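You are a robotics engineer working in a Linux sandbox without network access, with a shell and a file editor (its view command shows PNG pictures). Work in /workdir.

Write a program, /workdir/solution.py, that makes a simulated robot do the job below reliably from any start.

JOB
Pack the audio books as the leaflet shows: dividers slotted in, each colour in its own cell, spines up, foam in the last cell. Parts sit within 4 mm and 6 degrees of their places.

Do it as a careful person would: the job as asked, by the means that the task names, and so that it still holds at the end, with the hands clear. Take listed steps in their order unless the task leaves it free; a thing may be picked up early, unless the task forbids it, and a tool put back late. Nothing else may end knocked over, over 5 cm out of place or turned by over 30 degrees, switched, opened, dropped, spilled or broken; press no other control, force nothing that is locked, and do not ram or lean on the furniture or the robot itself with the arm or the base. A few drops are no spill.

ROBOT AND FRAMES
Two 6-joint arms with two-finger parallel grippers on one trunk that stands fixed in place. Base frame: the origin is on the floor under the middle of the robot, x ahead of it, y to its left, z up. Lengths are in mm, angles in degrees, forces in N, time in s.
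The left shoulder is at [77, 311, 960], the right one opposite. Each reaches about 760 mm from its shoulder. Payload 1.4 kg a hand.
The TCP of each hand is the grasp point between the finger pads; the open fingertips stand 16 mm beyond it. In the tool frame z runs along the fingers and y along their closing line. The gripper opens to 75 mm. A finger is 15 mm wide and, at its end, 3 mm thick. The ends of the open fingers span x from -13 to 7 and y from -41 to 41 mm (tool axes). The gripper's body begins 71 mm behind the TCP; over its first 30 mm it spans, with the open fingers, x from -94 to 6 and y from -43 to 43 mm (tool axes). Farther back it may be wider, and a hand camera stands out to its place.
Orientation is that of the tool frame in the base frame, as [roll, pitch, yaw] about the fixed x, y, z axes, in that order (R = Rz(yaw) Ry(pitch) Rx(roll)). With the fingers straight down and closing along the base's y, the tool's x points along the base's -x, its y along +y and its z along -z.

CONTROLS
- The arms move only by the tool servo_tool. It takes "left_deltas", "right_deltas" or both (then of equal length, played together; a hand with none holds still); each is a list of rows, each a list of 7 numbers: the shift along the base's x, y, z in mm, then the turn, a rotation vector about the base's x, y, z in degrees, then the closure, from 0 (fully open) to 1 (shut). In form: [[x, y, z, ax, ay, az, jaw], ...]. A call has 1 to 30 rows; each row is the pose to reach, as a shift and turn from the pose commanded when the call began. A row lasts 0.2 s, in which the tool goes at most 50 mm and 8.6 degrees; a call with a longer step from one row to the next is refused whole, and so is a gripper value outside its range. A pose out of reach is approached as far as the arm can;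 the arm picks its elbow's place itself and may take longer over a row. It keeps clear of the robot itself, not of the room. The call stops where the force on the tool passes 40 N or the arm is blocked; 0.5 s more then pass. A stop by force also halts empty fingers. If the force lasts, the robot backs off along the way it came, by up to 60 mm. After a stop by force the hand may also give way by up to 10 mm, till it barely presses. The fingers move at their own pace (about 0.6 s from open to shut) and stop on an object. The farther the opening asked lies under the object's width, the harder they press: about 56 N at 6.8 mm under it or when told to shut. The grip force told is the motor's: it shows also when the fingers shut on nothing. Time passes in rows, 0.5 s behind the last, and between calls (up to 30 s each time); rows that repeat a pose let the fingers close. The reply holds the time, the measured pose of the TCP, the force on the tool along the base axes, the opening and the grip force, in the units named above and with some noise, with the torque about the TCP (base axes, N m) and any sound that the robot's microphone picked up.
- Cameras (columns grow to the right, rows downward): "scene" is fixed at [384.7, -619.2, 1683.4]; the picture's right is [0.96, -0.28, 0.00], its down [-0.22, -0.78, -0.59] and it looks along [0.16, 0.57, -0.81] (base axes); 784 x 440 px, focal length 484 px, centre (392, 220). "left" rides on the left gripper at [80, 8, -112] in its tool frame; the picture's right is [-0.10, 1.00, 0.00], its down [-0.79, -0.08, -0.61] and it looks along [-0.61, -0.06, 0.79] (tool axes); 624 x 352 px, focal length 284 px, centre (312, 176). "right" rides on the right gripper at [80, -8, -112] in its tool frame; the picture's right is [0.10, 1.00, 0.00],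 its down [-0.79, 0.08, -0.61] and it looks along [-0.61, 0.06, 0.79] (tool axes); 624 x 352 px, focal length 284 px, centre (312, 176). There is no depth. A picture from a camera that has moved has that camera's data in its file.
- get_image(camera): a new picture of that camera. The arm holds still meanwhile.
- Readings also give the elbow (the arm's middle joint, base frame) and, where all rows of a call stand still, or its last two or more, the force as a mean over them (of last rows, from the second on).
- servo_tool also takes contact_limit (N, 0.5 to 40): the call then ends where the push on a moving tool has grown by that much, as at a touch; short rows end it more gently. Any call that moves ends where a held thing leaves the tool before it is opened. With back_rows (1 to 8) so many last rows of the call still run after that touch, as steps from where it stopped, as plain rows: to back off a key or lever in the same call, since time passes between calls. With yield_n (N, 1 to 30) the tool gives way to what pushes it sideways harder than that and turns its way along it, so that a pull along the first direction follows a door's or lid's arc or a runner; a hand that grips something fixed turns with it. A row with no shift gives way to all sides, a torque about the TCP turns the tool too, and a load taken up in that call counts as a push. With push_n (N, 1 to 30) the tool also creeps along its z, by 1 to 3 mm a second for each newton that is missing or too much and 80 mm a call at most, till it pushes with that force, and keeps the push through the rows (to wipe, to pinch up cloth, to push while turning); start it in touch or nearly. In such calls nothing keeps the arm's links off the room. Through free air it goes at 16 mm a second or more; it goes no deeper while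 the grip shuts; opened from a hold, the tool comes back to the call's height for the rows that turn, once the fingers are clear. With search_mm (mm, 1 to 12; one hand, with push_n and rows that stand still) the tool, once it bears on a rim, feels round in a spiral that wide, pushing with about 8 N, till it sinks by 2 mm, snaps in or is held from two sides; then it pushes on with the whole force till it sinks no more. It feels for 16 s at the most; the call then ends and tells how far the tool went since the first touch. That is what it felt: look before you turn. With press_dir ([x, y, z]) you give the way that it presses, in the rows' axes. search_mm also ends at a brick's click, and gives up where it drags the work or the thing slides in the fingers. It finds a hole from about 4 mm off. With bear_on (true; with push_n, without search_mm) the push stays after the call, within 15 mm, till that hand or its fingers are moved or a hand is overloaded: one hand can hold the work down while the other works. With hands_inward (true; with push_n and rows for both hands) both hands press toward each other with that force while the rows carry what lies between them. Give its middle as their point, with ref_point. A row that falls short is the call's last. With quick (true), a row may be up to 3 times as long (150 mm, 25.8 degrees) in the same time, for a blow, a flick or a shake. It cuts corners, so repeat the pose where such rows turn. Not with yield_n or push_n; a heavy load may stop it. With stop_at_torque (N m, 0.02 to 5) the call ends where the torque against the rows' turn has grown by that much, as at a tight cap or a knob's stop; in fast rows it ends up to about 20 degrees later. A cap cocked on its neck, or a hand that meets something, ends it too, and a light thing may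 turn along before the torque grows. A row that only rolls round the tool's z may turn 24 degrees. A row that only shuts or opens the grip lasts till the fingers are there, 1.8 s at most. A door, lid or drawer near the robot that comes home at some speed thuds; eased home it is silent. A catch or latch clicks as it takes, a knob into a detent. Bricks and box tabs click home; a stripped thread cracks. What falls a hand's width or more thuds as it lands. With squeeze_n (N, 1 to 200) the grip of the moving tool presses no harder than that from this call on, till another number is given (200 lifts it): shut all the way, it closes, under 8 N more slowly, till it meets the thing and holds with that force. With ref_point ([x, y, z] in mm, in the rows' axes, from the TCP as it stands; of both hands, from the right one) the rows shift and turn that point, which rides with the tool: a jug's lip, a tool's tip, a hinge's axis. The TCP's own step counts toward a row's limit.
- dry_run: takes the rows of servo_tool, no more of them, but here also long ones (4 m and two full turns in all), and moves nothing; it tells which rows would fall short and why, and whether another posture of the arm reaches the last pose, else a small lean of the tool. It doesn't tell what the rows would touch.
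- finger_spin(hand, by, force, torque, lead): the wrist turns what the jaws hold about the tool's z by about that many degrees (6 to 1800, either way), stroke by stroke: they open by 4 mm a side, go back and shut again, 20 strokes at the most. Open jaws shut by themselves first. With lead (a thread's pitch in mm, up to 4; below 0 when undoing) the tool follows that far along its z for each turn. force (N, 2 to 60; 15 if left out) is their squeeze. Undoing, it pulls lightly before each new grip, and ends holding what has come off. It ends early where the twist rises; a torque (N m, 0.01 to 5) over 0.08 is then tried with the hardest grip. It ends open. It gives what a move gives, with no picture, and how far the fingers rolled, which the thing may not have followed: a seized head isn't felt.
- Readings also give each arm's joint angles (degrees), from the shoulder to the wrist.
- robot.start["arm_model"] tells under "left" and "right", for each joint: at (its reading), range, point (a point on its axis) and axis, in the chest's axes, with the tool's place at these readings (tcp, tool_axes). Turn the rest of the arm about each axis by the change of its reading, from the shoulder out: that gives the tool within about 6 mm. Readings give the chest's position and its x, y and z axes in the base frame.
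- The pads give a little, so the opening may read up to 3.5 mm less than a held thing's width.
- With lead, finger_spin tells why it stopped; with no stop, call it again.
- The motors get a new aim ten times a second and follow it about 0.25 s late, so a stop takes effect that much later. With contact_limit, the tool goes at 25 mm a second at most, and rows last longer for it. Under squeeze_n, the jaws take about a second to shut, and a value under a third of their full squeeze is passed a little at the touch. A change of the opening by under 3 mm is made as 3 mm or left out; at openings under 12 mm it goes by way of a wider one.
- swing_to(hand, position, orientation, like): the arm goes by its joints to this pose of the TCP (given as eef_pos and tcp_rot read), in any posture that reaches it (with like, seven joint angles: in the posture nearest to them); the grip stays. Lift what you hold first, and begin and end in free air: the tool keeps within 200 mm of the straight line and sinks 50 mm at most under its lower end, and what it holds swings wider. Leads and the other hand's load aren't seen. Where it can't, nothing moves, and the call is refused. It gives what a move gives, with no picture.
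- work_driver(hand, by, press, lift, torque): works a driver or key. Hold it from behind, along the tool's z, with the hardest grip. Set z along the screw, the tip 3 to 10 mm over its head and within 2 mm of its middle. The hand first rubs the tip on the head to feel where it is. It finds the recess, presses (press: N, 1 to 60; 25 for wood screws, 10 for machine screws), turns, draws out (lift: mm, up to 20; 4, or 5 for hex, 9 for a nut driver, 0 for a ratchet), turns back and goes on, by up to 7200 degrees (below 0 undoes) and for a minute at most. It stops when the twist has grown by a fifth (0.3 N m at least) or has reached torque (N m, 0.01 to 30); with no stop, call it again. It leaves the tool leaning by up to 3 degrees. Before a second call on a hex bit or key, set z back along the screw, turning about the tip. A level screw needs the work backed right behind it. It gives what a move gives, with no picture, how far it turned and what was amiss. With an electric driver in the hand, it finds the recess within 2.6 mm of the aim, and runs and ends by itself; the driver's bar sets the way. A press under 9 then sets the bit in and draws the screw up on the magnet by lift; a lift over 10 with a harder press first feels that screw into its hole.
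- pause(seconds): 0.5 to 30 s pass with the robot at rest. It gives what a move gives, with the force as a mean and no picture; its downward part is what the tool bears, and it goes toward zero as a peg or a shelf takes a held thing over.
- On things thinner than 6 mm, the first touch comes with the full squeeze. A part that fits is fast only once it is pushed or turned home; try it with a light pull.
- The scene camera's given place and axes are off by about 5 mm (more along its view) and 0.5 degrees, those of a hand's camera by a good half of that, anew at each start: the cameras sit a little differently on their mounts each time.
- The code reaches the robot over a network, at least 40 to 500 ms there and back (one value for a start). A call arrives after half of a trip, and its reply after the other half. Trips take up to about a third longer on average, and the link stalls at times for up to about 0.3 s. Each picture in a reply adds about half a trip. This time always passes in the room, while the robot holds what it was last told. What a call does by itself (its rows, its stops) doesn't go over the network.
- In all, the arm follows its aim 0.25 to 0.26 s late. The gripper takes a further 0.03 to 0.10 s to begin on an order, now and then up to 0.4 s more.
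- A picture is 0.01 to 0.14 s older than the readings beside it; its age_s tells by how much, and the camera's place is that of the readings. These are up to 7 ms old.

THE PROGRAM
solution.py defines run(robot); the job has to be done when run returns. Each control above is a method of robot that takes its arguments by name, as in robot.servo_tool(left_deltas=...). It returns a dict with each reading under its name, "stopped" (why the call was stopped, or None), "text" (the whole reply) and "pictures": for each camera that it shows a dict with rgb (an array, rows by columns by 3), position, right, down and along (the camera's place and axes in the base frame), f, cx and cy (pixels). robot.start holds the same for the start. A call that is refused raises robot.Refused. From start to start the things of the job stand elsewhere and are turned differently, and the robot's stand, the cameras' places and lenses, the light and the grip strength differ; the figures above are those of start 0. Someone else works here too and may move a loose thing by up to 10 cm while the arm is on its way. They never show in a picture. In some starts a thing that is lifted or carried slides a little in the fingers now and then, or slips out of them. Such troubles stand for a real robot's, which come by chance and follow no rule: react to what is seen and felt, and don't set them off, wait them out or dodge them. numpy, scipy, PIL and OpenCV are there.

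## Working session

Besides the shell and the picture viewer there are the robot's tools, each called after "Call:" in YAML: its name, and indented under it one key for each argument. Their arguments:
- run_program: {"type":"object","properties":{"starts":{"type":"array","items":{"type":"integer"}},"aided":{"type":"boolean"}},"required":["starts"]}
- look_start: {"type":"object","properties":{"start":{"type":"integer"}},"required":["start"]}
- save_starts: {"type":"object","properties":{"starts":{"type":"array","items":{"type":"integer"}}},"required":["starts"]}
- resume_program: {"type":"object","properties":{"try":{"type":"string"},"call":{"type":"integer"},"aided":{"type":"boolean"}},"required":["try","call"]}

Start 0 reads:
clock: 0.0
left_eef_pos: [260.6, 460.8, 990.3]
left_tcp_rot: [179.5, -0.1, -179.9]
left_wrist_force: [0.6, -0.5, 0.3]
left_moment: [-0.02, 0.0, 0.04]
left_gripper_width: 75.0
left_finger_force: 0.0
left_joint angles: [-33.1, 4.3, 0.0, 97.8, 77.7, 90.5, -33.0]
left_elbow: [94.1, 321.9, 1223.0]
right_eef_pos: [262.0, -461.4, 1014.0]
right_tcp_rot: [-179.2, 0.0, 179.9]
right_wrist_force: [-0.5, 0.7, -0.7]
right_moment: [-0.02, -0.01, 0.0]
right_gripper_width: 75.0
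right_finger_force: 0.0
right_joint angles: [-32.9, 4.8, 0.0, 91.8, 82.9, 90.7, -32.8]
right_elbow: [94.9, -322.8, 1223.0]
chest position: [0.1, -0.1, 960.2]
chest axes: [[1.0, -0.0004, 0.0], [0.0004, 1.0, 0.0], [0.0, 0.0, 1.0]]
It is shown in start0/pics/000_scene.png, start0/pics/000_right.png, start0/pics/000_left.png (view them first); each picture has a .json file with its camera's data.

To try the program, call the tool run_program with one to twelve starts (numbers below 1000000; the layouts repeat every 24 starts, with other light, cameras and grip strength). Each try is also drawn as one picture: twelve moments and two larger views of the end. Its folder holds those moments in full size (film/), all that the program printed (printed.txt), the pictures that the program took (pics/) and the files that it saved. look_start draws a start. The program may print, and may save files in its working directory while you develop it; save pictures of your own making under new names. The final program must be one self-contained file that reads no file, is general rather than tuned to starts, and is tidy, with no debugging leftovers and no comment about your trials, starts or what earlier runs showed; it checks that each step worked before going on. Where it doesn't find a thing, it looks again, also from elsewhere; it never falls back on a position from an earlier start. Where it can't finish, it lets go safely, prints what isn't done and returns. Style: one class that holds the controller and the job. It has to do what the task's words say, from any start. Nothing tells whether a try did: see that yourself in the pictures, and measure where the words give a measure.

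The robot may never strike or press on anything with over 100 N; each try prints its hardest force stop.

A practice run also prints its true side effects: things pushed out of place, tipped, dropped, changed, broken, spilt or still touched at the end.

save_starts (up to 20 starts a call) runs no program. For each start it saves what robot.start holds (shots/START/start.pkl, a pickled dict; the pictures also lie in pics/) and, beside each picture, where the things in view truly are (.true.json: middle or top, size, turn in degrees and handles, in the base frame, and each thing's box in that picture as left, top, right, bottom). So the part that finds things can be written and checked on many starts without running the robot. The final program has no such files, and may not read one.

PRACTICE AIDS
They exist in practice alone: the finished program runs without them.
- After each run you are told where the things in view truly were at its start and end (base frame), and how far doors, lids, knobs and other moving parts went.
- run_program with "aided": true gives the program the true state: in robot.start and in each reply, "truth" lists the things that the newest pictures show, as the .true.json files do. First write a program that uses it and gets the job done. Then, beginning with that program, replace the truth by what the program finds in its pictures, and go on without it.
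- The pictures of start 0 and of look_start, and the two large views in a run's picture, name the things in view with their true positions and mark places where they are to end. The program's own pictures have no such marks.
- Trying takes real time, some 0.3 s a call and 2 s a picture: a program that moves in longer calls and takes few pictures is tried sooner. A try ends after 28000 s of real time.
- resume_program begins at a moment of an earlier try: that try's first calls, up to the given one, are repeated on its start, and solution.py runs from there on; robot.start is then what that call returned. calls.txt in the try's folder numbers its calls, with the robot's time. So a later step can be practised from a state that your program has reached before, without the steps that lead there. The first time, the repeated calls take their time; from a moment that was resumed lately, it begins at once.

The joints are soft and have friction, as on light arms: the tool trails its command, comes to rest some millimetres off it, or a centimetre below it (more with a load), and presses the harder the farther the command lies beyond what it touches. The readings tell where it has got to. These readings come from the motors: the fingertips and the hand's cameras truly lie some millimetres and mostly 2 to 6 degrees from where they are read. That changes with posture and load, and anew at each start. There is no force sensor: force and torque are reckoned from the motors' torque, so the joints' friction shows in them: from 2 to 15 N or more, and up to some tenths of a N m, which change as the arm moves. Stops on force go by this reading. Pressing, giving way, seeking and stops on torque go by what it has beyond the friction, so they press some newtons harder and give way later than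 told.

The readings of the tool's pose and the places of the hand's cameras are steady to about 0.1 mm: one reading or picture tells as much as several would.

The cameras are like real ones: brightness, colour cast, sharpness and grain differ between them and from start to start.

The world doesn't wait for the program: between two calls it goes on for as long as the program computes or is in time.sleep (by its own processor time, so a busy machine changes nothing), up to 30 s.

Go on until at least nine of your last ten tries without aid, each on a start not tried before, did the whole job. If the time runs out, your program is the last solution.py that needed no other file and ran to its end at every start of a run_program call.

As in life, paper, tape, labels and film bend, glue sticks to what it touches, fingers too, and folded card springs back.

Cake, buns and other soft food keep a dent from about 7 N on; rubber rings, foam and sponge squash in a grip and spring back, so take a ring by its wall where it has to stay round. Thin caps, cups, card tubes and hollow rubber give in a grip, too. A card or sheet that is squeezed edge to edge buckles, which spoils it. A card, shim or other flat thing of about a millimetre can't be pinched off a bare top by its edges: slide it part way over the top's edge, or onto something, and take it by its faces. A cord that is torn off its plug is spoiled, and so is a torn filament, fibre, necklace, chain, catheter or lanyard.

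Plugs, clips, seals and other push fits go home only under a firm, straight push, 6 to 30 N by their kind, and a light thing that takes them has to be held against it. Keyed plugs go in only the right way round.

```bash
cd /workdir; ls -laR . | head -60; cat start0/pics/*.json; nproc; free -g; python3 -V
```

```text
.:
total 16
drwxr-xr-x  4 agent agent 4096 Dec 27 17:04 .
drwxr-xr-x 22 root  root  4096 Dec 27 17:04 ..
drwxr-xr-x  2 agent agent 4096 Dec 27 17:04 pics
drwxr-xr-x  3 agent agent 4096 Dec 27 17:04 start0

./pics:
total 8
drwxr-xr-x 2 agent agent 4096 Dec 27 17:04 .
drwxr-xr-x 4 agent agent 4096 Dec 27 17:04 ..

./start0:
total 12
drwxr-xr-x 3 agent agent 4096 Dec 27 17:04 .
drwxr-xr-x 4 agent agent 4096 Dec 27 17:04 ..
drwxr-xr-x 2 agent agent 4096 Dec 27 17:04 pics

./start0/pics:
total 1472
drwxr-xr-x 2 agent agent   4096 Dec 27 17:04 .
drwxr-xr-x 3 agent agent   4096 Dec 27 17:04 ..
-rw-r--r-- 1 agent agent    196 Jan  1  1970 000_left.json
-rw-r--r-- 1 agent agent 421937 Jan  1  1970 000_left.png
-rw-r--r-- 1 agent agent    198 Jan  1  1970 000_right.json
-rw-r--r-- 1 agent agent 427279 Jan  1  1970 000_right.png
-rw-r--r-- 1 agent agent    197 Jan  1  1970 000_scene.json
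-rw-r--r-- 1 agent agent 627139 Jan  1  1970 000_scene.png
{"position": [180.6, 468.1, 1101.9], "right": [0.0946, 0.9955, 0.0087], "down": [0.7896, -0.0803, 0.6084], "along": [0.6063, -0.0507, -0.7936], "f": 284.0, "cx": 312.0, "cy": 176.0, "age_s": 0.02}{"position": [182.7, -467.9, 1125.6], "right": [-0.0971, 0.9952, -0.0136], "down": [0.7887, 0.0853, 0.6089], "along": [0.6071, 0.0484, -0.7932], "f": 284.0, "cx": 312.0, "cy": 176.0, "age_s": 0.029}{"position": [384.7, -619.2, 1683.4], "right": [0.9608, -0.2774, 0.0], "down": [-0.2242, -0.7766, -0.5887], "along": [0.1633, 0.5656, -0.8084], "f": 484.1, "cx": 392.0, "cy": 220.0, "age_s": 0.092}2
               total        used        free      shared  buff/cache   available
Mem:               3           0           3           0           0           3
Swap:              0           0           0
Python 3.13.15
```

View /workdir/start0/pics/000_scene.png

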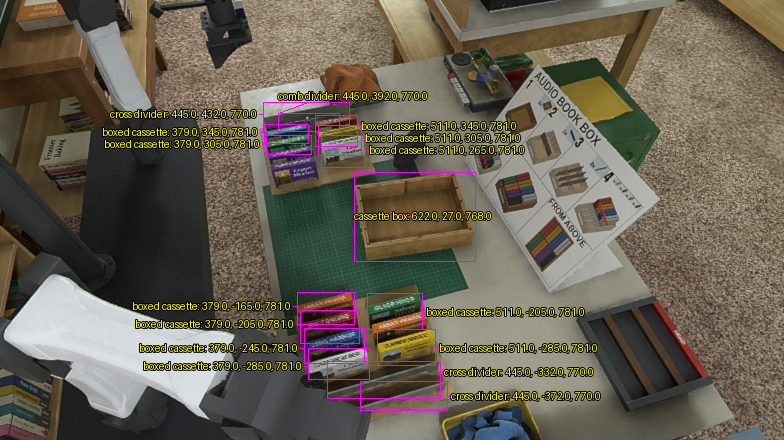

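View /workdir/start0/pics/000_right.png

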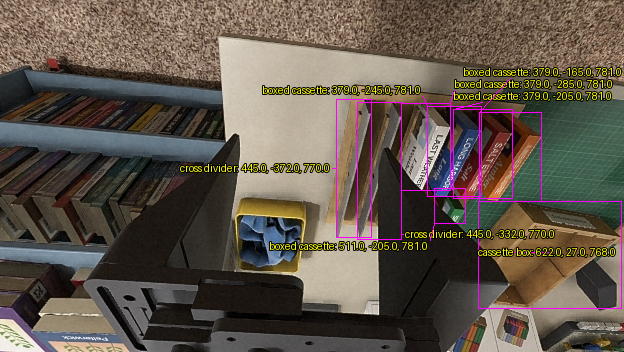

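View /workdir/start0/pics/000_left.png

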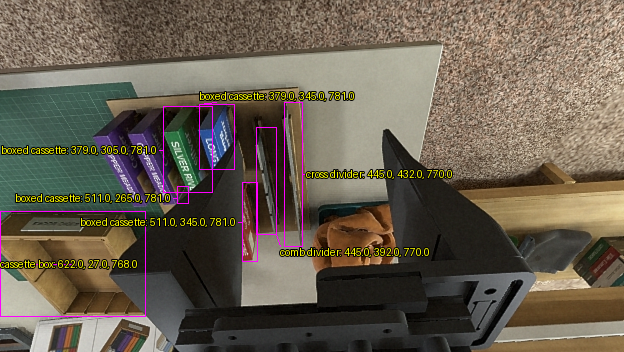

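Call:
save_starts:
  starts: [0,1,2,3,4,5,6,7,8,9,10,11]

```text
shots/0: start.pkl, pics/000_scene.true.json, pics/000_right.true.json, pics/000_left.true.json
shots/1: start.pkl, pics/000_scene.true.json, pics/000_right.true.json, pics/000_left.true.json
shots/2: start.pkl, pics/000_scene.true.json, pics/000_right.true.json, pics/000_left.true.json
shots/3: start.pkl, pics/000_scene.true.json, pics/000_right.true.json, pics/000_left.true.json
shots/4: start.pkl, pics/000_scene.true.json, pics/000_right.true.json, pics/000_left.true.json
shots/5: start.pkl, pics/000_scene.true.json, pics/000_right.true.json, pics/000_left.true.json
shots/6: start.pkl, pics/000_scene.true.json, pics/000_right.true.json, pics/000_left.true.json
shots/7: start.pkl, pics/000_scene.true.json, pics/000_right.true.json, pics/000_left.true.json
shots/8: start.pkl, pics/000_scene.true.json, pics/000_right.true.json, pics/000_left.true.json
shots/9: start.pkl, pics/000_scene.true.json, pics/000_right.true.json, pics/000_left.true.json
shots/10: start.pkl, pics/000_scene.true.json, pics/000_right.true.json, pics/000_left.true.json
shots/11: start.pkl, pics/000_scene.true.json, pics/000_right.true.json, pics/000_left.true.json
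```

Call:
look_start:
  start: 1

```text
clock: 0.0
left_eef_pos: [264.8, 460.3, 970.8]
left_tcp_rot: [179.6, -0.3, 180.0]
left_wrist_force: [-0.8, -0.1, 0.5]
left_moment: [-0.03, 0.03, 0.0]
left_gripper_width: 75.1
left_finger_force: 0.1
left_joint angles: [-32.5, 5.2, 0.0, 101.2, 73.6, 90.5, -32.5]
left_elbow: [96.9, 324.2, 1223.0]
right_eef_pos: [260.8, -466.7, 976.5]
right_tcp_rot: [-179.4, -0.1, 180.0]
right_wrist_force: [-0.8, -0.4, -0.5]
right_moment: [0.02, 0.03, -0.02]
right_gripper_width: 75.1
right_finger_force: 0.1
right_joint angles: [-33.9, 5.0, 0.0, 100.2, 74.6, 90.6, -33.9]
right_elbow: [96.0, -324.0, 1222.9]
chest position: [0.0, 0.1, 960.1]
chest axes: [[1.0, -0.0004, 0.0], [0.0004, 1.0, 0.0], [0.0, 0.0, 1.0]]
pictures: runs/002_start1/pics/000_scene.png, runs/002_start1/pics/000_right.png, runs/002_start1/pics/000_left.png
```

```bash
cd /workdir; ls -R shots/0 runs; cat shots/0/pics/000_scene.true.json; echo; python3 -c "
import pickle
d=pickle.load(open('shots/0/start.pkl','rb'))
for k,v in d.items():
    if k=='pictures':
        for c,p in v.items(): print(c,{a:(b.shape if a=='rgb' else b) for a,b in p.items()})
    else: print(k,':',v)
"
```

```text
runs:
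002_start1

runs/002_start1:
pics

runs/002_start1/pics:
000_left.json
000_left.png
000_right.json
000_right.png
000_scene.json
000_scene.png

shots/0:
pics
start.pkl

shots/0/pics:
000_left.json
000_left.png
000_left.true.json
000_right.json
000_right.png
000_right.true.json
000_scene.json
000_scene.png
000_scene.true.json
{"time_s": 0.0, "things": [{"name": "cassette box", "centre": [622.0, 27.0, 768.0], "size": [181.0, 250.0, 57.0], "yaw": -96.0, "tilt": 0, "foot_top_z": [740.0, 797.0], "box": [354, 172, 475, 261]}, {"name": "comb divider", "centre": [445.0, 392.0, 770.0], "size": [167.0, 3.0, 48.0], "yaw": 0.0, "tilt": 3, "foot_top_z": [746.0, 794.0], "box": [278, 113, 339, 131]}, {"name": "cross divider", "centre": [445.0, 432.0, 770.0], "size": [235.0, 3.0, 48.0], "yaw": 0.0, "tilt": 3, "foot_top_z": [746.0, 794.0], "box": [263, 102, 349, 131]}, {"name": "cross divider", "centre": [445.0, -332.0, 770.0], "size": [235.0, 3.0, 48.0], "yaw": 0.0, "tilt": 3, "foot_top_z": [746.0, 794.0], "box": [327, 361, 440, 398]}, {"name": "cross divider", "centre": [445.0, -372.0, 770.0], "size": [235.0, 3.0, 48.0], "yaw": 0.0, "tilt": 3, "foot_top_z": [746.0, 794.0], "box": [360, 381, 447, 410]}, {"name": "boxed cassette", "centre": [379.0, -205.0, 781.0], "size": [17.0, 109.0, 70.0], "yaw": -90.0, "tilt": 0, "foot_top_z": [746.0, 816.0], "box": [300, 310, 359, 343]}, {"name": "boxed cassette", "centre": [511.0, 345.0, 781.0], "size": [17.0, 109.0, 70.0], "yaw": -90.0, "tilt": 0, "foot_top_z": [746.0, 816.0], "box": [315, 115, 357, 146]}, {"name": "boxed cassette", "centre": [511.0, -285.0, 781.0], "size": [17.0, 109.0, 70.0], "yaw": -90.0, "tilt": 0, "foot_top_z": [746.0, 816.0], "box": [377, 329, 435, 365]}, {"name": "boxed cassette", "centre": [511.0, 305.0, 781.0], "size": [17.0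, 109.0, 70.0], "yaw": -90.0, "tilt": 0, "foot_top_z": [746.0, 816.0], "box": [318, 125, 361, 155]}, {"name": "boxed cassette", "centre": [379.0, -245.0, 781.0], "size": [17.0, 109.0, 70.0], "yaw": -90.0, "tilt": 0, "foot_top_z": [746.0, 816.0], "box": [304, 328, 364, 363]}, {"name": "boxed cassette", "centre": [379.0, 345.0, 781.0], "size": [17.0, 109.0, 70.0], "yaw": -90.0, "tilt": 0, "foot_top_z": [746.0, 816.0], "box": [264, 124, 308, 143]}, {"name": "boxed cassette", "centre": [379.0, -285.0, 781.0], "size": [17.0, 109.0, 70.0], "yaw": -90.0, "tilt": 0, "foot_top_z": [746.0, 816.0], "box": [308, 348, 369, 379]}, {"name": "boxed cassette", "centre": [511.0, 265.0, 781.0], "size": [17.0, 109.0, 70.0], "yaw": -90.0, "tilt": 0, "foot_top_z": [746.0, 816.0], "box": [321, 135, 365, 167]}, {"name": "boxed cassette", "centre": [379.0, 305.0, 781.0], "size": [17.0, 109.0, 70.0], "yaw": -90.0, "tilt": 0, "foot_top_z": [746.0, 816.0], "box": [266, 135, 311, 154]}, {"name": "boxed cassette", "centre": [511.0, -205.0, 781.0], "size": [17.0, 109.0, 70.0], "yaw": -90.0, "tilt": 0, "foot_top_z": [746.0, 816.0], "box": [367, 293, 422, 329]}, {"name": "boxed cassette", "centre": [379.0, -165.0, 781.0], "size": [17.0, 109.0, 70.0], "yaw": -90.0, "tilt": 0, "foot_top_z": [746.0, 816.0], "box": [297, 292, 354, 324]}]}
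stopped : None
text : clock: 0.0
left_eef_pos: [260.6, 460.8, 990.3]
left_tcp_rot: [179.5, -0.1, -179.9]
left_wrist_force: [0.6, -0.5, 0.3]
left_moment: [-0.02, 0.0, 0.04]
left_gripper_width: 75.0
left_finger_force: 0.0
left_joint angles: [-33.1, 4.3, 0.0, 97.8, 77.7, 90.5, -33.0]
left_elbow: [94.1, 321.9, 1223.0]
right_eef_pos: [262.0, -461.4, 1014.0]
right_tcp_rot: [-179.2, 0.0, 179.9]
right_wrist_force: [-0.5, 0.7, -0.7]
right_moment: [-0.02, -0.01, 0.0]
right_gripper_width: 75.0
right_finger_force: 0.0
right_joint angles: [-32.9, 4.8, 0.0, 91.8, 82.9, 90.7, -32.8]
right_elbow: [94.9, -322.8, 1223.0]
chest position: [0.1, -0.1, 960.2]
chest axes: [[1.0, -0.0004, 0.0], [0.0004, 1.0, 0.0], [0.0, 0.0, 1.0]]
clock : 0.0
left_eef_pos : [260.6, 460.8, 990.3]
left_tcp_rot : [179.5, -0.1, -179.9]
left_wrist_force : [0.6, -0.5, 0.3]
left_moment : [-0.02, 0.0, 0.04]
left_gripper_width : 75.0
left_finger_force : 0.0
left_joint angles : [-33.1, 4.3, 0.0, 97.8, 77.7, 90.5, -33.0]
left_elbow : [94.1, 321.9, 1223.0]
right_eef_pos : [262.0, -461.4, 1014.0]
right_tcp_rot : [-179.2, 0.0, 179.9]
right_wrist_force : [-0.5, 0.7, -0.7]
right_moment : [-0.02, -0.01, 0.0]
right_gripper_width : 75.0
right_finger_force : 0.0
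right_joint angles : [-32.9, 4.8, 0.0, 91.8, 82.9, 90.7, -32.8]
right_elbow : [94.9, -322.8, 1223.0]
chest position : [0.1, -0.1, 960.2]
chest axes : [[1.0, -0.0004, 0.0], [0.0004, 1.0, 0.0], [0.0, 0.0, 1.0]]
scene {'position': array([ 384.7, -619.2, 1683.4]), 'right': array([ 0.9608, -0.2774,  0.    ]), 'down': array([-0.2242, -0.7766, -0.5887]), 'along': array([ 0.1633,  0.5656, -0.8084]), 'f': 484.1, 'cx': 392.0, 'cy': 220.0, 'age_s': 0.092, 'rgb': (440, 784, 3)}
right {'position': array([ 182.7, -467.9, 1125.6]), 'right': array([-0.0971,  0.9952, -0.0136]), 'down': array([0.7887, 0.0853, 0.6089]), 'along': array([ 0.6071,  0.0484, -0.7932]), 'f': 284.0, 'cx': 312.0, 'cy': 176.0, 'age_s': 0.029, 'rgb': (352, 624, 3)}
left {'position': array([ 180.6,  468.1, 1101.9]), 'right': array([0.0946, 0.9955, 0.0087]), 'down': array([ 0.7896, -0.0803,  0.6084]), 'along': array([ 0.6063, -0.0507, -0.7936]), 'f': 284.0, 'cx': 312.0, 'cy': 176.0, 'age_s': 0.02, 'rgb': (352, 624, 3)}
arm_model : {'left': {'at': [-33.12, 4.32, 0.0, 97.78, 77.72, 90.47, -32.98], 'range': [[-148.0, 173.0], [-88.0, 118.0], [0.0, 0.0], [2.0, 175.0], [-88.0, 88.0], [2.0, 178.0], [-118.0, 118.0]], 'point': [[60.0, 300.0, -40.9], [76.8, 310.9, 0.0], [76.8, 310.9, 0.0], [93.4, 321.8, 263.2], [304.6, 459.5, 270.5], [337.9, 481.3, 196.7], [304.7, 460.0, 161.2]], 'axis': [[0.0, 0.0, -1.0], [-0.5464, 0.8375, 0.0], [0.0, 0.0, 0.0], [-0.5464, 0.8375, 0.0], [-0.5464, 0.8375, 0.0], [0.8375, 0.5464, 0.0031], [0.002, -0.0086, 1.0]], 'slides': [False, False, False, False, False, False, False], 'tcp': [260.5, 461.0, 30.3], 'tool_axes': [[-1.0, -0.0025, 0.0019], [-0.0025, 1.0, 0.0086], [-0.002, 0.0086, -1.0]]}, 'right': {'at': [-32.87, 4.83, 0.0, 91.83, 82.92, 90.71, -32.8], 'range': [[-148.0, 173.0], [-88.0, 118.0], [0.0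, 0.0], [2.0, 175.0], [-88.0, 88.0], [2.0, 178.0], [-118.0, 118.0]], 'point': [[60.0, -300.0, -40.9], [76.8, -310.8, 0.0], [76.8, -310.8, 0.0], [95.5, -322.9, 263.1], [305.7, -458.8, 294.2], [339.3, -480.5, 220.5], [306.1, -459.6, 184.9]], 'axis': [[0.0, 0.0, 1.0], [0.5427, 0.8399, 0.0], [0.0, 0.0, 0.0], [0.5427, 0.8399, 0.0], [0.5427, 0.8399, 0.0], [-0.8399, 0.5427, -0.0073], [-0.0006, -0.0144, -0.9999]], 'slides': [False, False, False, False, False, False, False], 'tcp': [262.1, -461.4, 54.0], 'tool_axes': [[-1.0, 0.0012, 0.0006], [0.0012, 0.9999, -0.0144], [-0.0006, -0.0144, -0.9999]]}}
```

View /workdir/runs/002_start1/pics/000_scene.png

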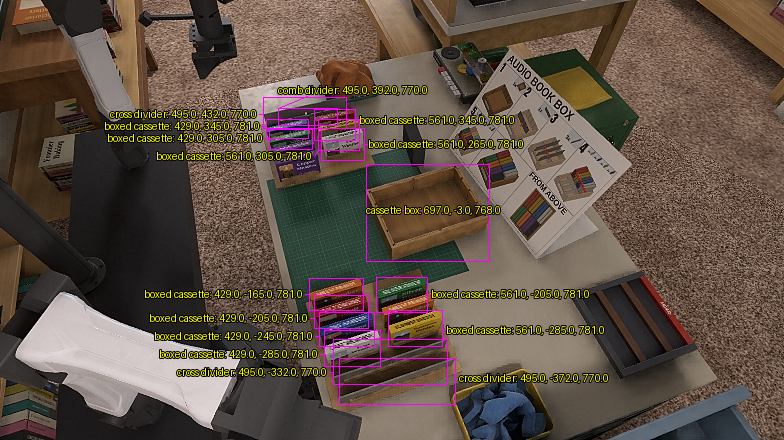

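```bash
cd /workdir; mkdir -p v; python3 -c "
import pickle,cv2,numpy as np,json
ims=[]
for s in range(12):
    d=pickle.load(open(f'shots/{s}/start.pkl','rb'))
    ims.append(d['pictures']['scene']['rgb'][...,::-1])
    print(s,d['pictures']['scene']['position'],d['pictures']['scene']['f'],d['pictures']['left']['f'],d['pictures']['right']['f'],d['chest position'], d['left_eef_pos'])
im=ims[0]
cv2.imwrite('v/a.png',cv2.resize(im[40:440,220:700],None,fx=3,fy=3,interpolation=cv2.INTER_CUBIC))
cv2.imwrite('v/b.png',np.vstack([np.hstack([ims[i*3+j][:,180:740] for j in range(3)]) for i in range(4)]))
import collections
for s in range(12):
    allt={}
    for c in ['scene','left','right']:
        for t in json.load(open(f'shots/{s}/pics/000_{c}.true.json'))['things']:
            allt[(t['name'],tuple(t['centre']))]=t
    print(s)
    for k,t in sorted(allt.items()):
        if t['name']!='boxed cassette' or s<2: print('   ',t['name'],t['centre'],t['size'],t['yaw'],t['tilt'],t['foot_top_z'],{a:b for a,b in t.items() if a not in ['name','centre','size','yaw','tilt','foot_top_z','box']})
"
```

```text
0 [ 384.7 -619.2 1683.4] 484.1 284.0 284.0 [0.1, -0.1, 960.2] [260.6, 460.8, 990.3]
1 [ 390.3 -623.  1700.9] 467.0 284.0 284.0 [0.0, 0.1, 960.1] [264.8, 460.3, 970.8]
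2 [ 436.6 -821.7 1468.3] 535.6 284.0 284.0 [0.0, 0.0, 960.1] [247.9, 478.5, 971.7]
3 [ 258.   649.8 1651.6] 476.3 284.0 284.0 [-0.0, -0.0, 960.0] [260.2, 465.9, 971.1]
4 [ 384.9  776.8 1560.1] 415.2 284.0 284.0 [0.0, -0.1, 959.9] [248.1, 480.1, 970.5]
5 [ 218.8  512.9 1740.8] 425.2 284.0 284.0 [0.1, -0.1, 960.0] [337.2, 206.5, 973.1]
6 [ 359.3 -749.5 1509.6] 516.5 284.0 284.0 [-0.0, 0.1, 959.9] [310.8, 116.6, 973.5]
7 [ 422.4  579.9 1742. ] 397.6 284.0 284.0 [0.1, 0.1, 959.9] [307.6, 128.7, 1004.7]
8 [ -74.2  591.8 2003.8] 604.4 284.0 284.0 [0.0, -0.0, 959.8] [296.2, 154.0, 972.2]
9 [ 376.4  742.4 1590.1] 432.5 284.0 284.0 [-0.1, -0.1, 960.1] [262.7, 465.5, 992.2]
10 [ 375.1  841.2 1489.6] 429.8 284.0 284.0 [-0.1, 0.1, 959.8] [250.9, 478.9, 1006.0]
11 [  34.1  786.5 1416.2] 517.0 284.0 284.0 [0.0, -0.0, 960.1] [363.6, 224.7, 973.7]
0
    boxed cassette [379.0, -285.0, 781.0] [17.0, 109.0, 70.0] -90.0 0 [746.0, 816.0] {}
    boxed cassette [379.0, -245.0, 781.0] [17.0, 109.0, 70.0] -90.0 0 [746.0, 816.0] {}
    boxed cassette [379.0, -205.0, 781.0] [17.0, 109.0, 70.0] -90.0 0 [746.0, 816.0] {}
    boxed cassette [379.0, -165.0, 781.0] [17.0, 109.0, 70.0] -90.0 0 [746.0, 816.0] {}
    boxed cassette [379.0, 305.0, 781.0] [17.0, 109.0, 70.0] -90.0 0 [746.0, 816.0] {}
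    boxed cassette [379.0, 345.0, 781.0] [17.0, 109.0, 70.0] -90.0 0 [746.0, 816.0] {}
    boxed cassette [511.0, -285.0, 781.0] [17.0, 109.0, 70.0] -90.0 0 [746.0, 816.0] {}
    boxed cassette [511.0, -205.0, 781.0] [17.0, 109.0, 70.0] -90.0 0 [746.0, 816.0] {}
    boxed cassette [511.0, 265.0, 781.0] [17.0, 109.0, 70.0] -90.0 0 [746.0, 816.0] {}
    boxed cassette [511.0, 305.0, 781.0] [17.0, 109.0, 70.0] -90.0 0 [746.0, 816.0] {}
    boxed cassette [511.0, 345.0, 781.0] [17.0, 109.0, 70.0] -90.0 0 [746.0, 816.0] {}
    cassette box [622.0, 27.0, 768.0] [181.0, 250.0, 57.0] -96.0 0 [740.0, 797.0] {}
    comb divider [445.0, 392.0, 770.0] [167.0, 3.0, 48.0] 0.0 3 [746.0, 794.0] {}
    cross divider [445.0, -372.0, 770.0] [235.0, 3.0, 48.0] 0.0 3 [746.0, 794.0] {}
    cross divider [445.0, -332.0, 770.0] [235.0, 3.0, 48.0] 0.0 3 [746.0, 794.0] {}
    cross divider [445.0, 432.0, 770.0] [235.0, 3.0, 48.0] 0.0 3 [746.0, 794.0] {}
1
    boxed cassette [429.0, -285.0, 781.0] [17.0, 109.0, 70.0] -90.0 0 [746.0, 816.0] {}
    boxed cassette [429.0, -245.0, 781.0] [17.0, 109.0, 70.0] -90.0 0 [746.0, 816.0] {}
    boxed cassette [429.0, -205.0, 781.0] [17.0, 109.0, 70.0] -90.0 0 [746.0, 816.0] {}
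    boxed cassette [429.0, -165.0, 781.0] [17.0, 109.0, 70.0] -90.0 0 [746.0, 816.0] {}
    boxed cassette [429.0, 305.0, 781.0] [17.0, 109.0, 70.0] -90.0 0 [746.0, 816.0] {}
    boxed cassette [429.0, 345.0, 781.0] [17.0, 109.0, 70.0] -90.0 0 [746.0, 816.0] {}
    boxed cassette [561.0, -285.0, 781.0] [17.0, 109.0, 70.0] -90.0 0 [746.0, 816.0] {}
    boxed cassette [561.0, -205.0, 781.0] [17.0, 109.0, 70.0] -90.0 0 [746.0, 816.0] {}
    boxed cassette [561.0, 265.0, 781.0] [17.0, 109.0, 70.0] -90.0 0 [746.0, 816.0] {}
    boxed cassette [561.0, 305.0, 781.0] [17.0, 109.0, 70.0] -90.0 0 [746.0, 816.0] {}
    boxed cassette [561.0, 345.0, 781.0] [17.0, 109.0, 70.0] -90.0 0 [746.0, 816.0] {}
    cassette box [697.0, -3.0, 768.0] [181.0, 250.0, 57.0] 92.0 0 [740.0, 797.0] {}
    comb divider [495.0, 392.0, 770.0] [167.0, 3.0, 48.0] 0.0 3 [746.0, 794.0] {}
    cross divider [495.0, -372.0, 770.0] [235.0, 3.0, 48.0] 0.0 3 [746.0, 794.0] {}
    cross divider [495.0, -332.0, 770.0] [235.0, 3.0, 48.0] 0.0 3 [746.0, 794.0] {}
    cross divider [495.0, 432.0, 770.0] [235.0, 3.0, 48.0] 0.0 3 [746.0, 794.0] {}
2
    cassette box [597.0, 65.0, 768.0] [181.0, 250.0, 57.0] -87.0 0 [740.0, 797.0] {}
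    comb divider [495.0, 441.0, 770.0] [167.0, 3.0, 48.0] 0.0 3 [746.0, 794.0] {}
    cross divider [495.0, -322.0, 770.0] [235.0, 3.0, 48.0] 0.0 3 [746.0, 794.0] {}
    cross divider [495.0, -282.0, 770.0] [235.0, 3.0, 48.0] 0.0 3 [746.0, 794.0] {}
    cross divider [495.0, 481.0, 770.0] [235.0, 3.0, 48.0] 0.0 3 [746.0, 794.0] {}
3
    cassette box [623.0, 49.0, 768.0] [181.0, 250.0, 57.0] -101.0 0 [740.0, 797.0] {}
    comb divider [495.0, 392.0, 770.0] [167.0, 3.0, 48.0] 0.0 3 [746.0, 794.0] {}
    cross divider [495.0, -372.0, 770.0] [235.0, 3.0, 48.0] 0.0 3 [746.0, 794.0] {}
    cross divider [495.0, -332.0, 770.0] [235.0, 3.0, 48.0] 0.0 3 [746.0, 794.0] {}
    cross divider [495.0, 432.0, 770.0] [235.0, 3.0, 48.0] 0.0 3 [746.0, 794.0] {}
4
    cassette box [619.0, 57.0, 768.0] [181.0, 250.0, 57.0] -78.0 0 [740.0, 797.0] {}
    comb divider [445.0, 442.0, 770.0] [167.0, 3.0, 48.0] 0.0 3 [746.0, 794.0] {}
    cross divider [445.0, -322.0, 770.0] [235.0, 3.0, 48.0] 0.0 3 [746.0, 794.0] {}
    cross divider [445.0, -282.0, 770.0] [235.0, 3.0, 48.0] 0.0 3 [746.0, 794.0] {}
    cross divider [445.0, 482.0, 770.0] [235.0, 3.0, 48.0] 0.0 3 [746.0, 794.0] {}
5
    cassette box [635.0, 62.0, 768.0] [181.0, 250.0, 57.0] -108.0 0 [740.0, 797.0] {}
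    comb divider [495.0, 442.0, 770.0] [167.0, 3.0, 48.0] 0.0 3 [746.0, 794.0] {}
    cross divider [495.0, -322.0, 770.0] [235.0, 3.0, 48.0] 0.0 3 [746.0, 794.0] {}
    cross divider [495.0, -282.0, 770.0] [235.0, 3.0, 48.0] 0.0 3 [746.0, 794.0] {}
    cross divider [495.0, 482.0, 770.0] [235.0, 3.0, 48.0] 0.0 3 [746.0, 794.0] {}
6
    cassette box [598.0, 40.0, 768.0] [181.0, 250.0, 57.0] -106.0 0 [740.0, 797.0] {}
    comb divider [395.0, 392.0, 770.0] [167.0, 3.0, 48.0] 0.0 3 [746.0, 794.0] {}
    cross divider [395.0, -372.0, 770.0] [235.0, 3.0, 48.0] 0.0 3 [746.0, 794.0] {}
    cross divider [395.0, -332.0, 770.0] [235.0, 3.0, 48.0] 0.0 3 [746.0, 794.0] {}
    cross divider [395.0, 432.0, 770.0] [235.0, 3.0, 48.0] 0.0 3 [746.0, 794.0] {}
7
    cassette box [646.0, 90.0, 768.0] [181.0, 250.0, 57.0] -89.0 0 [740.0, 797.0] {}
    comb divider [495.0, 442.0, 770.0] [167.0, 3.0, 48.0] 0.0 3 [746.0, 794.0] {}
    cross divider [495.0, -322.0, 770.0] [235.0, 3.0, 48.0] 0.0 3 [746.0, 794.0] {}
    cross divider [495.0, -282.0, 770.0] [235.0, 3.0, 48.0] 0.0 3 [746.0, 794.0] {}
    cross divider [495.0, 482.0, 770.0] [235.0, 3.0, 48.0] 0.0 3 [746.0, 794.0] {}
8
    cassette box [589.0, 17.0, 768.0] [181.0, 250.0, 57.0] -97.0 0 [740.0, 797.0] {}
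    comb divider [395.0, 392.0, 770.0] [167.0, 3.0, 48.0] 0.0 3 [746.0, 794.0] {}
    cross divider [395.0, -372.0, 770.0] [235.0, 3.0, 48.0] 0.0 3 [746.0, 794.0] {}
    cross divider [395.0, -332.0, 770.0] [235.0, 3.0, 48.0] 0.0 3 [746.0, 794.0] {}
    cross divider [395.0, 432.0, 770.0] [235.0, 3.0, 48.0] 0.0 3 [746.0, 794.0] {}
9
    cassette box [647.0, 32.0, 768.0] [181.0, 250.0, 57.0] 87.0 0 [740.0, 797.0] {}
    comb divider [495.0, 392.0, 770.0] [167.0, 3.0, 48.0] 0.0 3 [746.0, 794.0] {}
    cross divider [495.0, -372.0, 770.0] [235.0, 3.0, 48.0] 0.0 3 [746.0, 794.0] {}
    cross divider [495.0, -332.0, 770.0] [235.0, 3.0, 48.0] 0.0 3 [746.0, 794.0] {}
    cross divider [495.0, 432.0, 770.0] [235.0, 3.0, 48.0] 0.0 3 [746.0, 794.0] {}
10
    cassette box [636.0, 51.0, 768.0] [181.0, 250.0, 57.0] -91.0 0 [740.0, 797.0] {}
    comb divider [495.0, 442.0, 770.0] [167.0, 3.0, 48.0] 0.0 3 [746.0, 794.0] {}
    cross divider [495.0, -322.0, 770.0] [235.0, 3.0, 48.0] 0.0 3 [746.0, 794.0] {}
    cross divider [495.0, -282.0, 770.0] [235.0, 3.0, 48.0] 0.0 3 [746.0, 794.0] {}
    cross divider [495.0, 482.0, 770.0] [235.0, 3.0, 48.0] 0.0 3 [746.0, 794.0] {}
11
    cassette box [597.0, 41.0, 768.0] [181.0, 250.0, 57.0] -99.0 0 [740.0, 797.0] {}
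    comb divider [395.0, 442.0, 770.0] [167.0, 3.0, 48.0] 0.0 3 [746.0, 794.0] {}
    cross divider [395.0, -322.0, 770.0] [235.0, 3.0, 48.0] 0.0 3 [746.0, 794.0] {}
    cross divider [395.0, -282.0, 770.0] [235.0, 3.0, 48.0] 0.0 3 [746.0, 794.0] {}
    cross divider [395.0, 482.0, 770.0] [235.0, 3.0, 48.0] 0.0 3 [746.0, 794.0] {}
```

View /workdir/v/a.png

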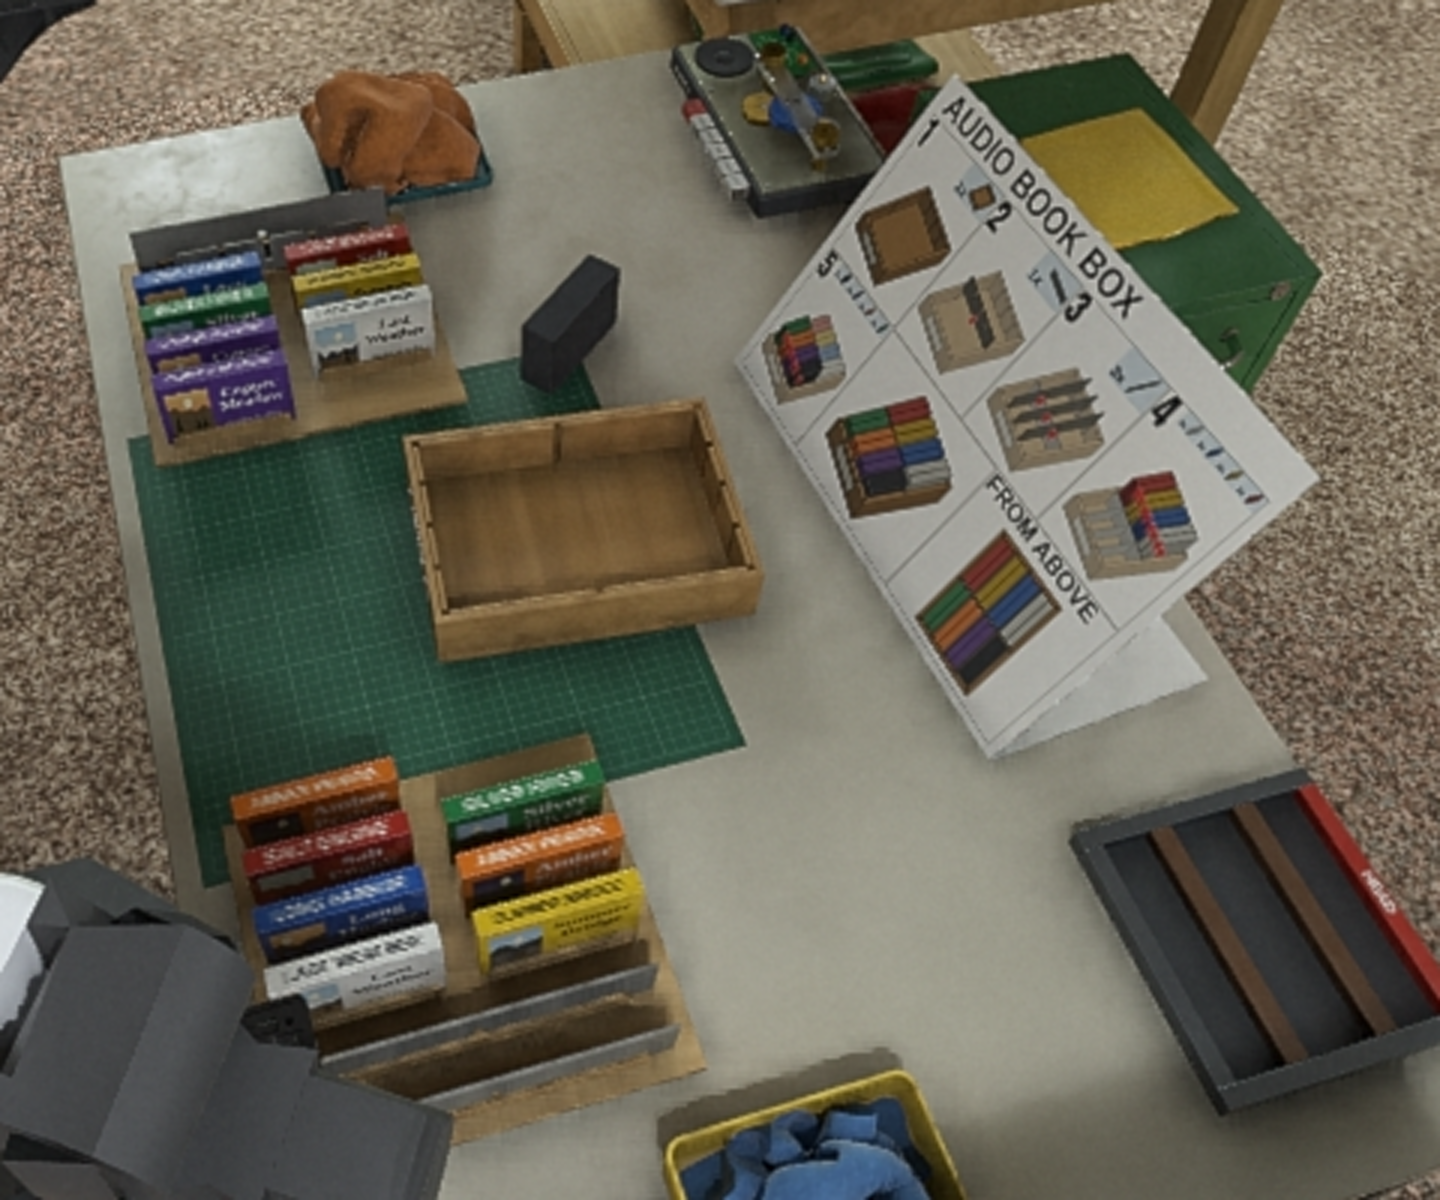

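View /workdir/v/b.png

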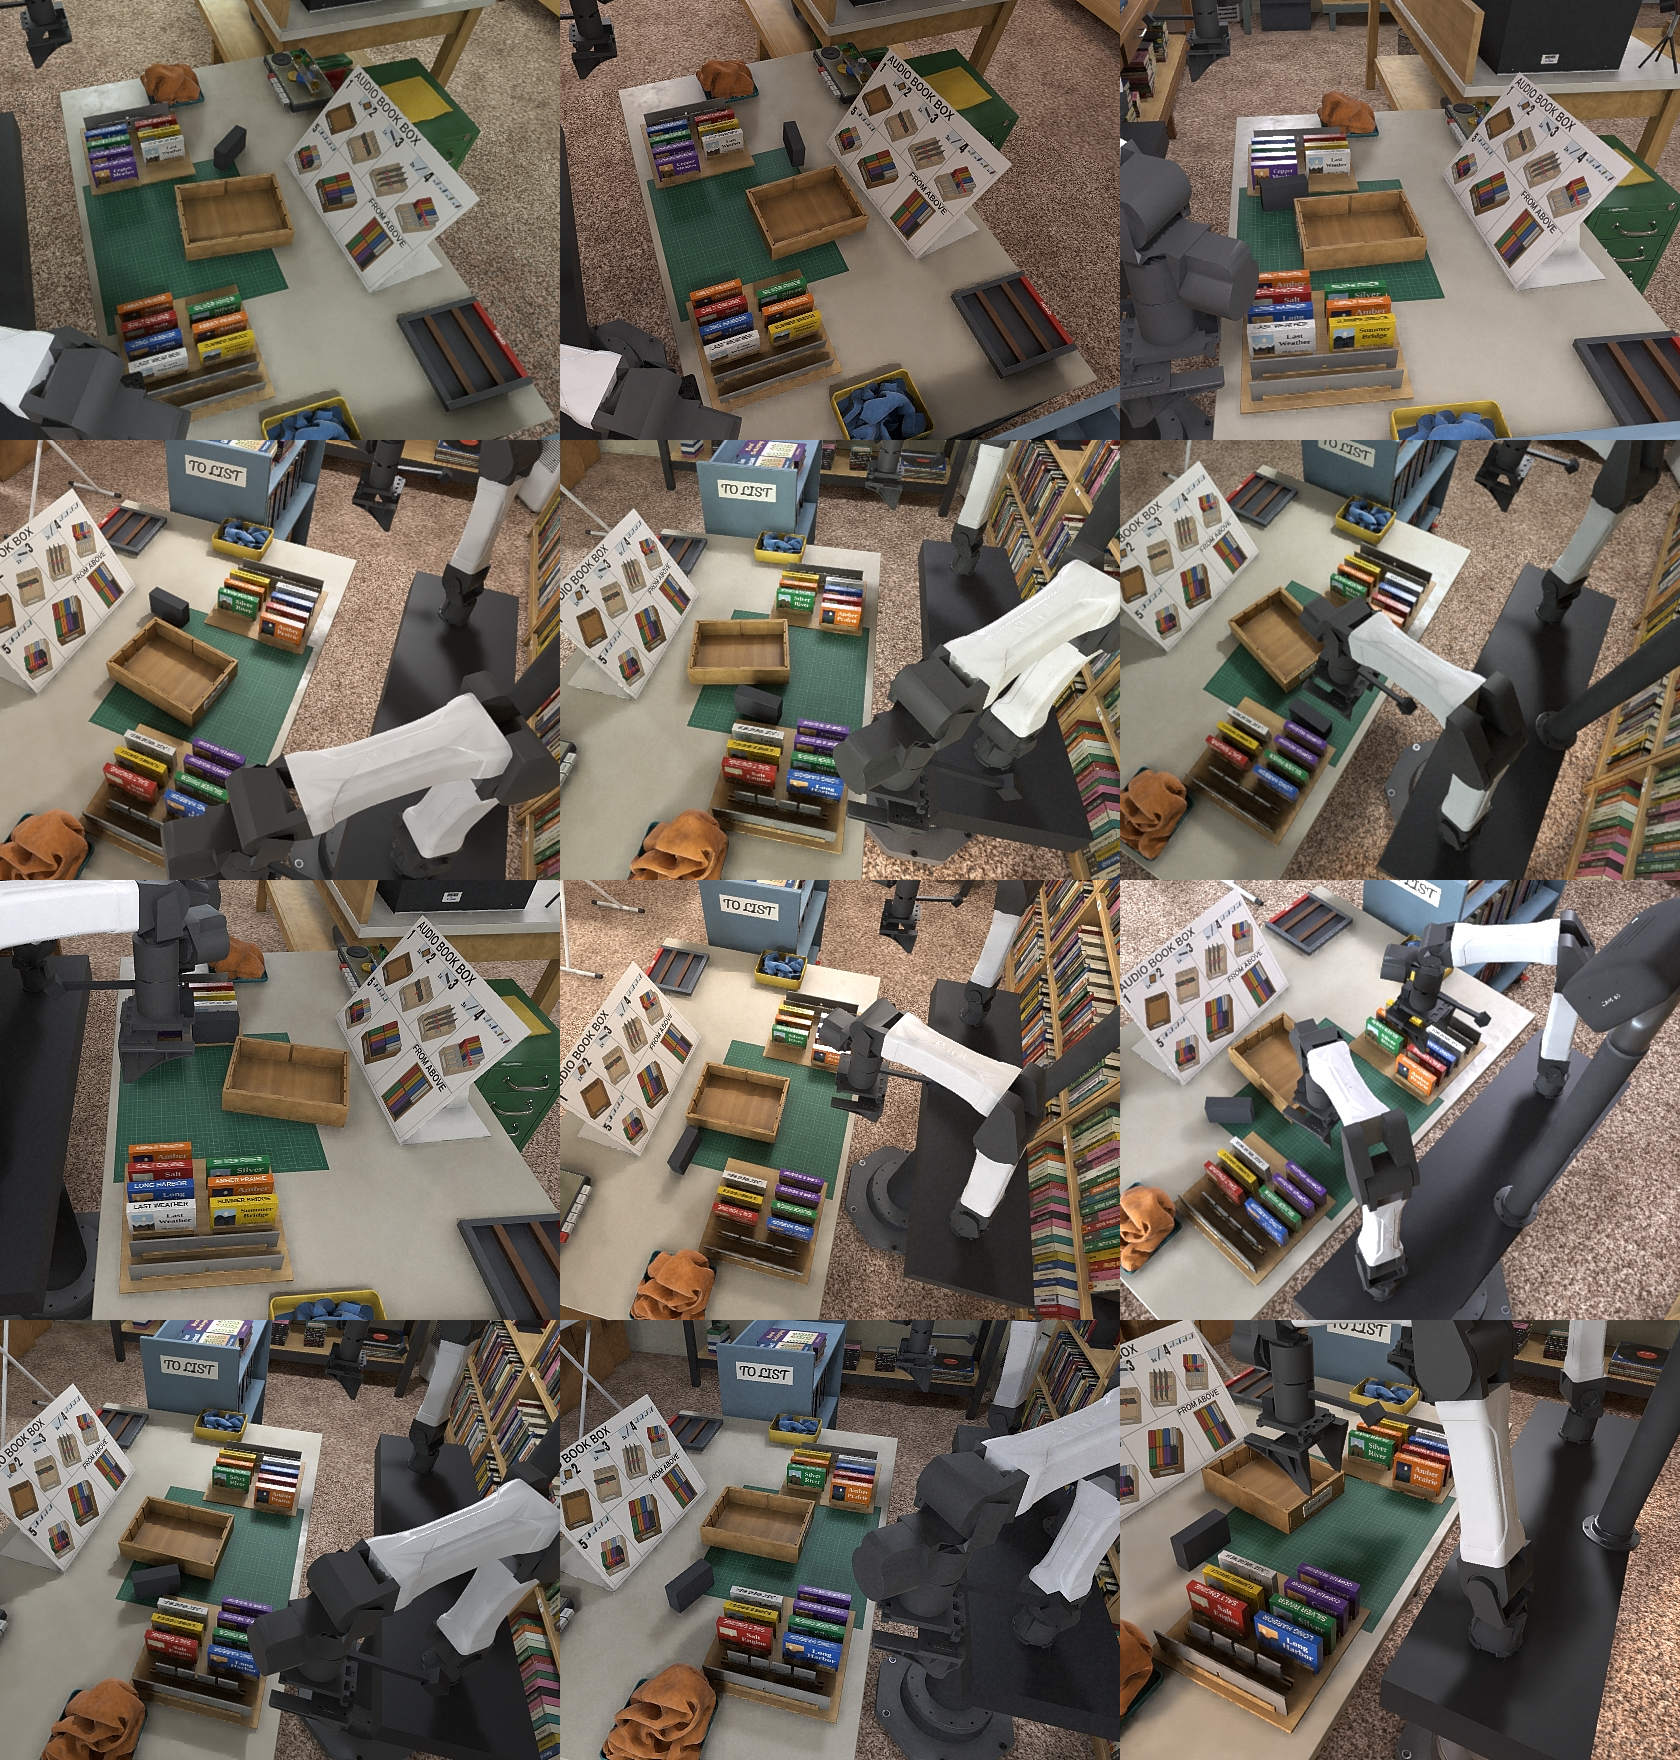

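Call:
save_starts:
  starts: [12,13,14,15,16,17,18,19,20,21,22,23]

```text
shots/12: start.pkl, pics/000_scene.true.json, pics/000_right.true.json, pics/000_left.true.json
shots/13: start.pkl, pics/000_scene.true.json, pics/000_right.true.json, pics/000_left.true.json
shots/14: start.pkl, pics/000_scene.true.json, pics/000_right.true.json, pics/000_left.true.json
shots/15: start.pkl, pics/000_scene.true.json, pics/000_right.true.json, pics/000_left.true.json
shots/16: start.pkl, pics/000_scene.true.json, pics/000_right.true.json, pics/000_left.true.json
shots/17: start.pkl, pics/000_scene.true.json, pics/000_right.true.json, pics/000_left.true.json
shots/18: start.pkl, pics/000_scene.true.json, pics/000_right.true.json, pics/000_left.true.json
shots/19: start.pkl, pics/000_scene.true.json, pics/000_right.true.json, pics/000_left.true.json
shots/20: start.pkl, pics/000_scene.true.json, pics/000_right.true.json, pics/000_left.true.json
shots/21: start.pkl, pics/000_scene.true.json, pics/000_right.true.json, pics/000_left.true.json
shots/22: start.pkl, pics/000_scene.true.json, pics/000_right.true.json, pics/000_left.true.json
shots/23: start.pkl, pics/000_scene.true.json, pics/000_right.true.json, pics/000_left.true.json
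```

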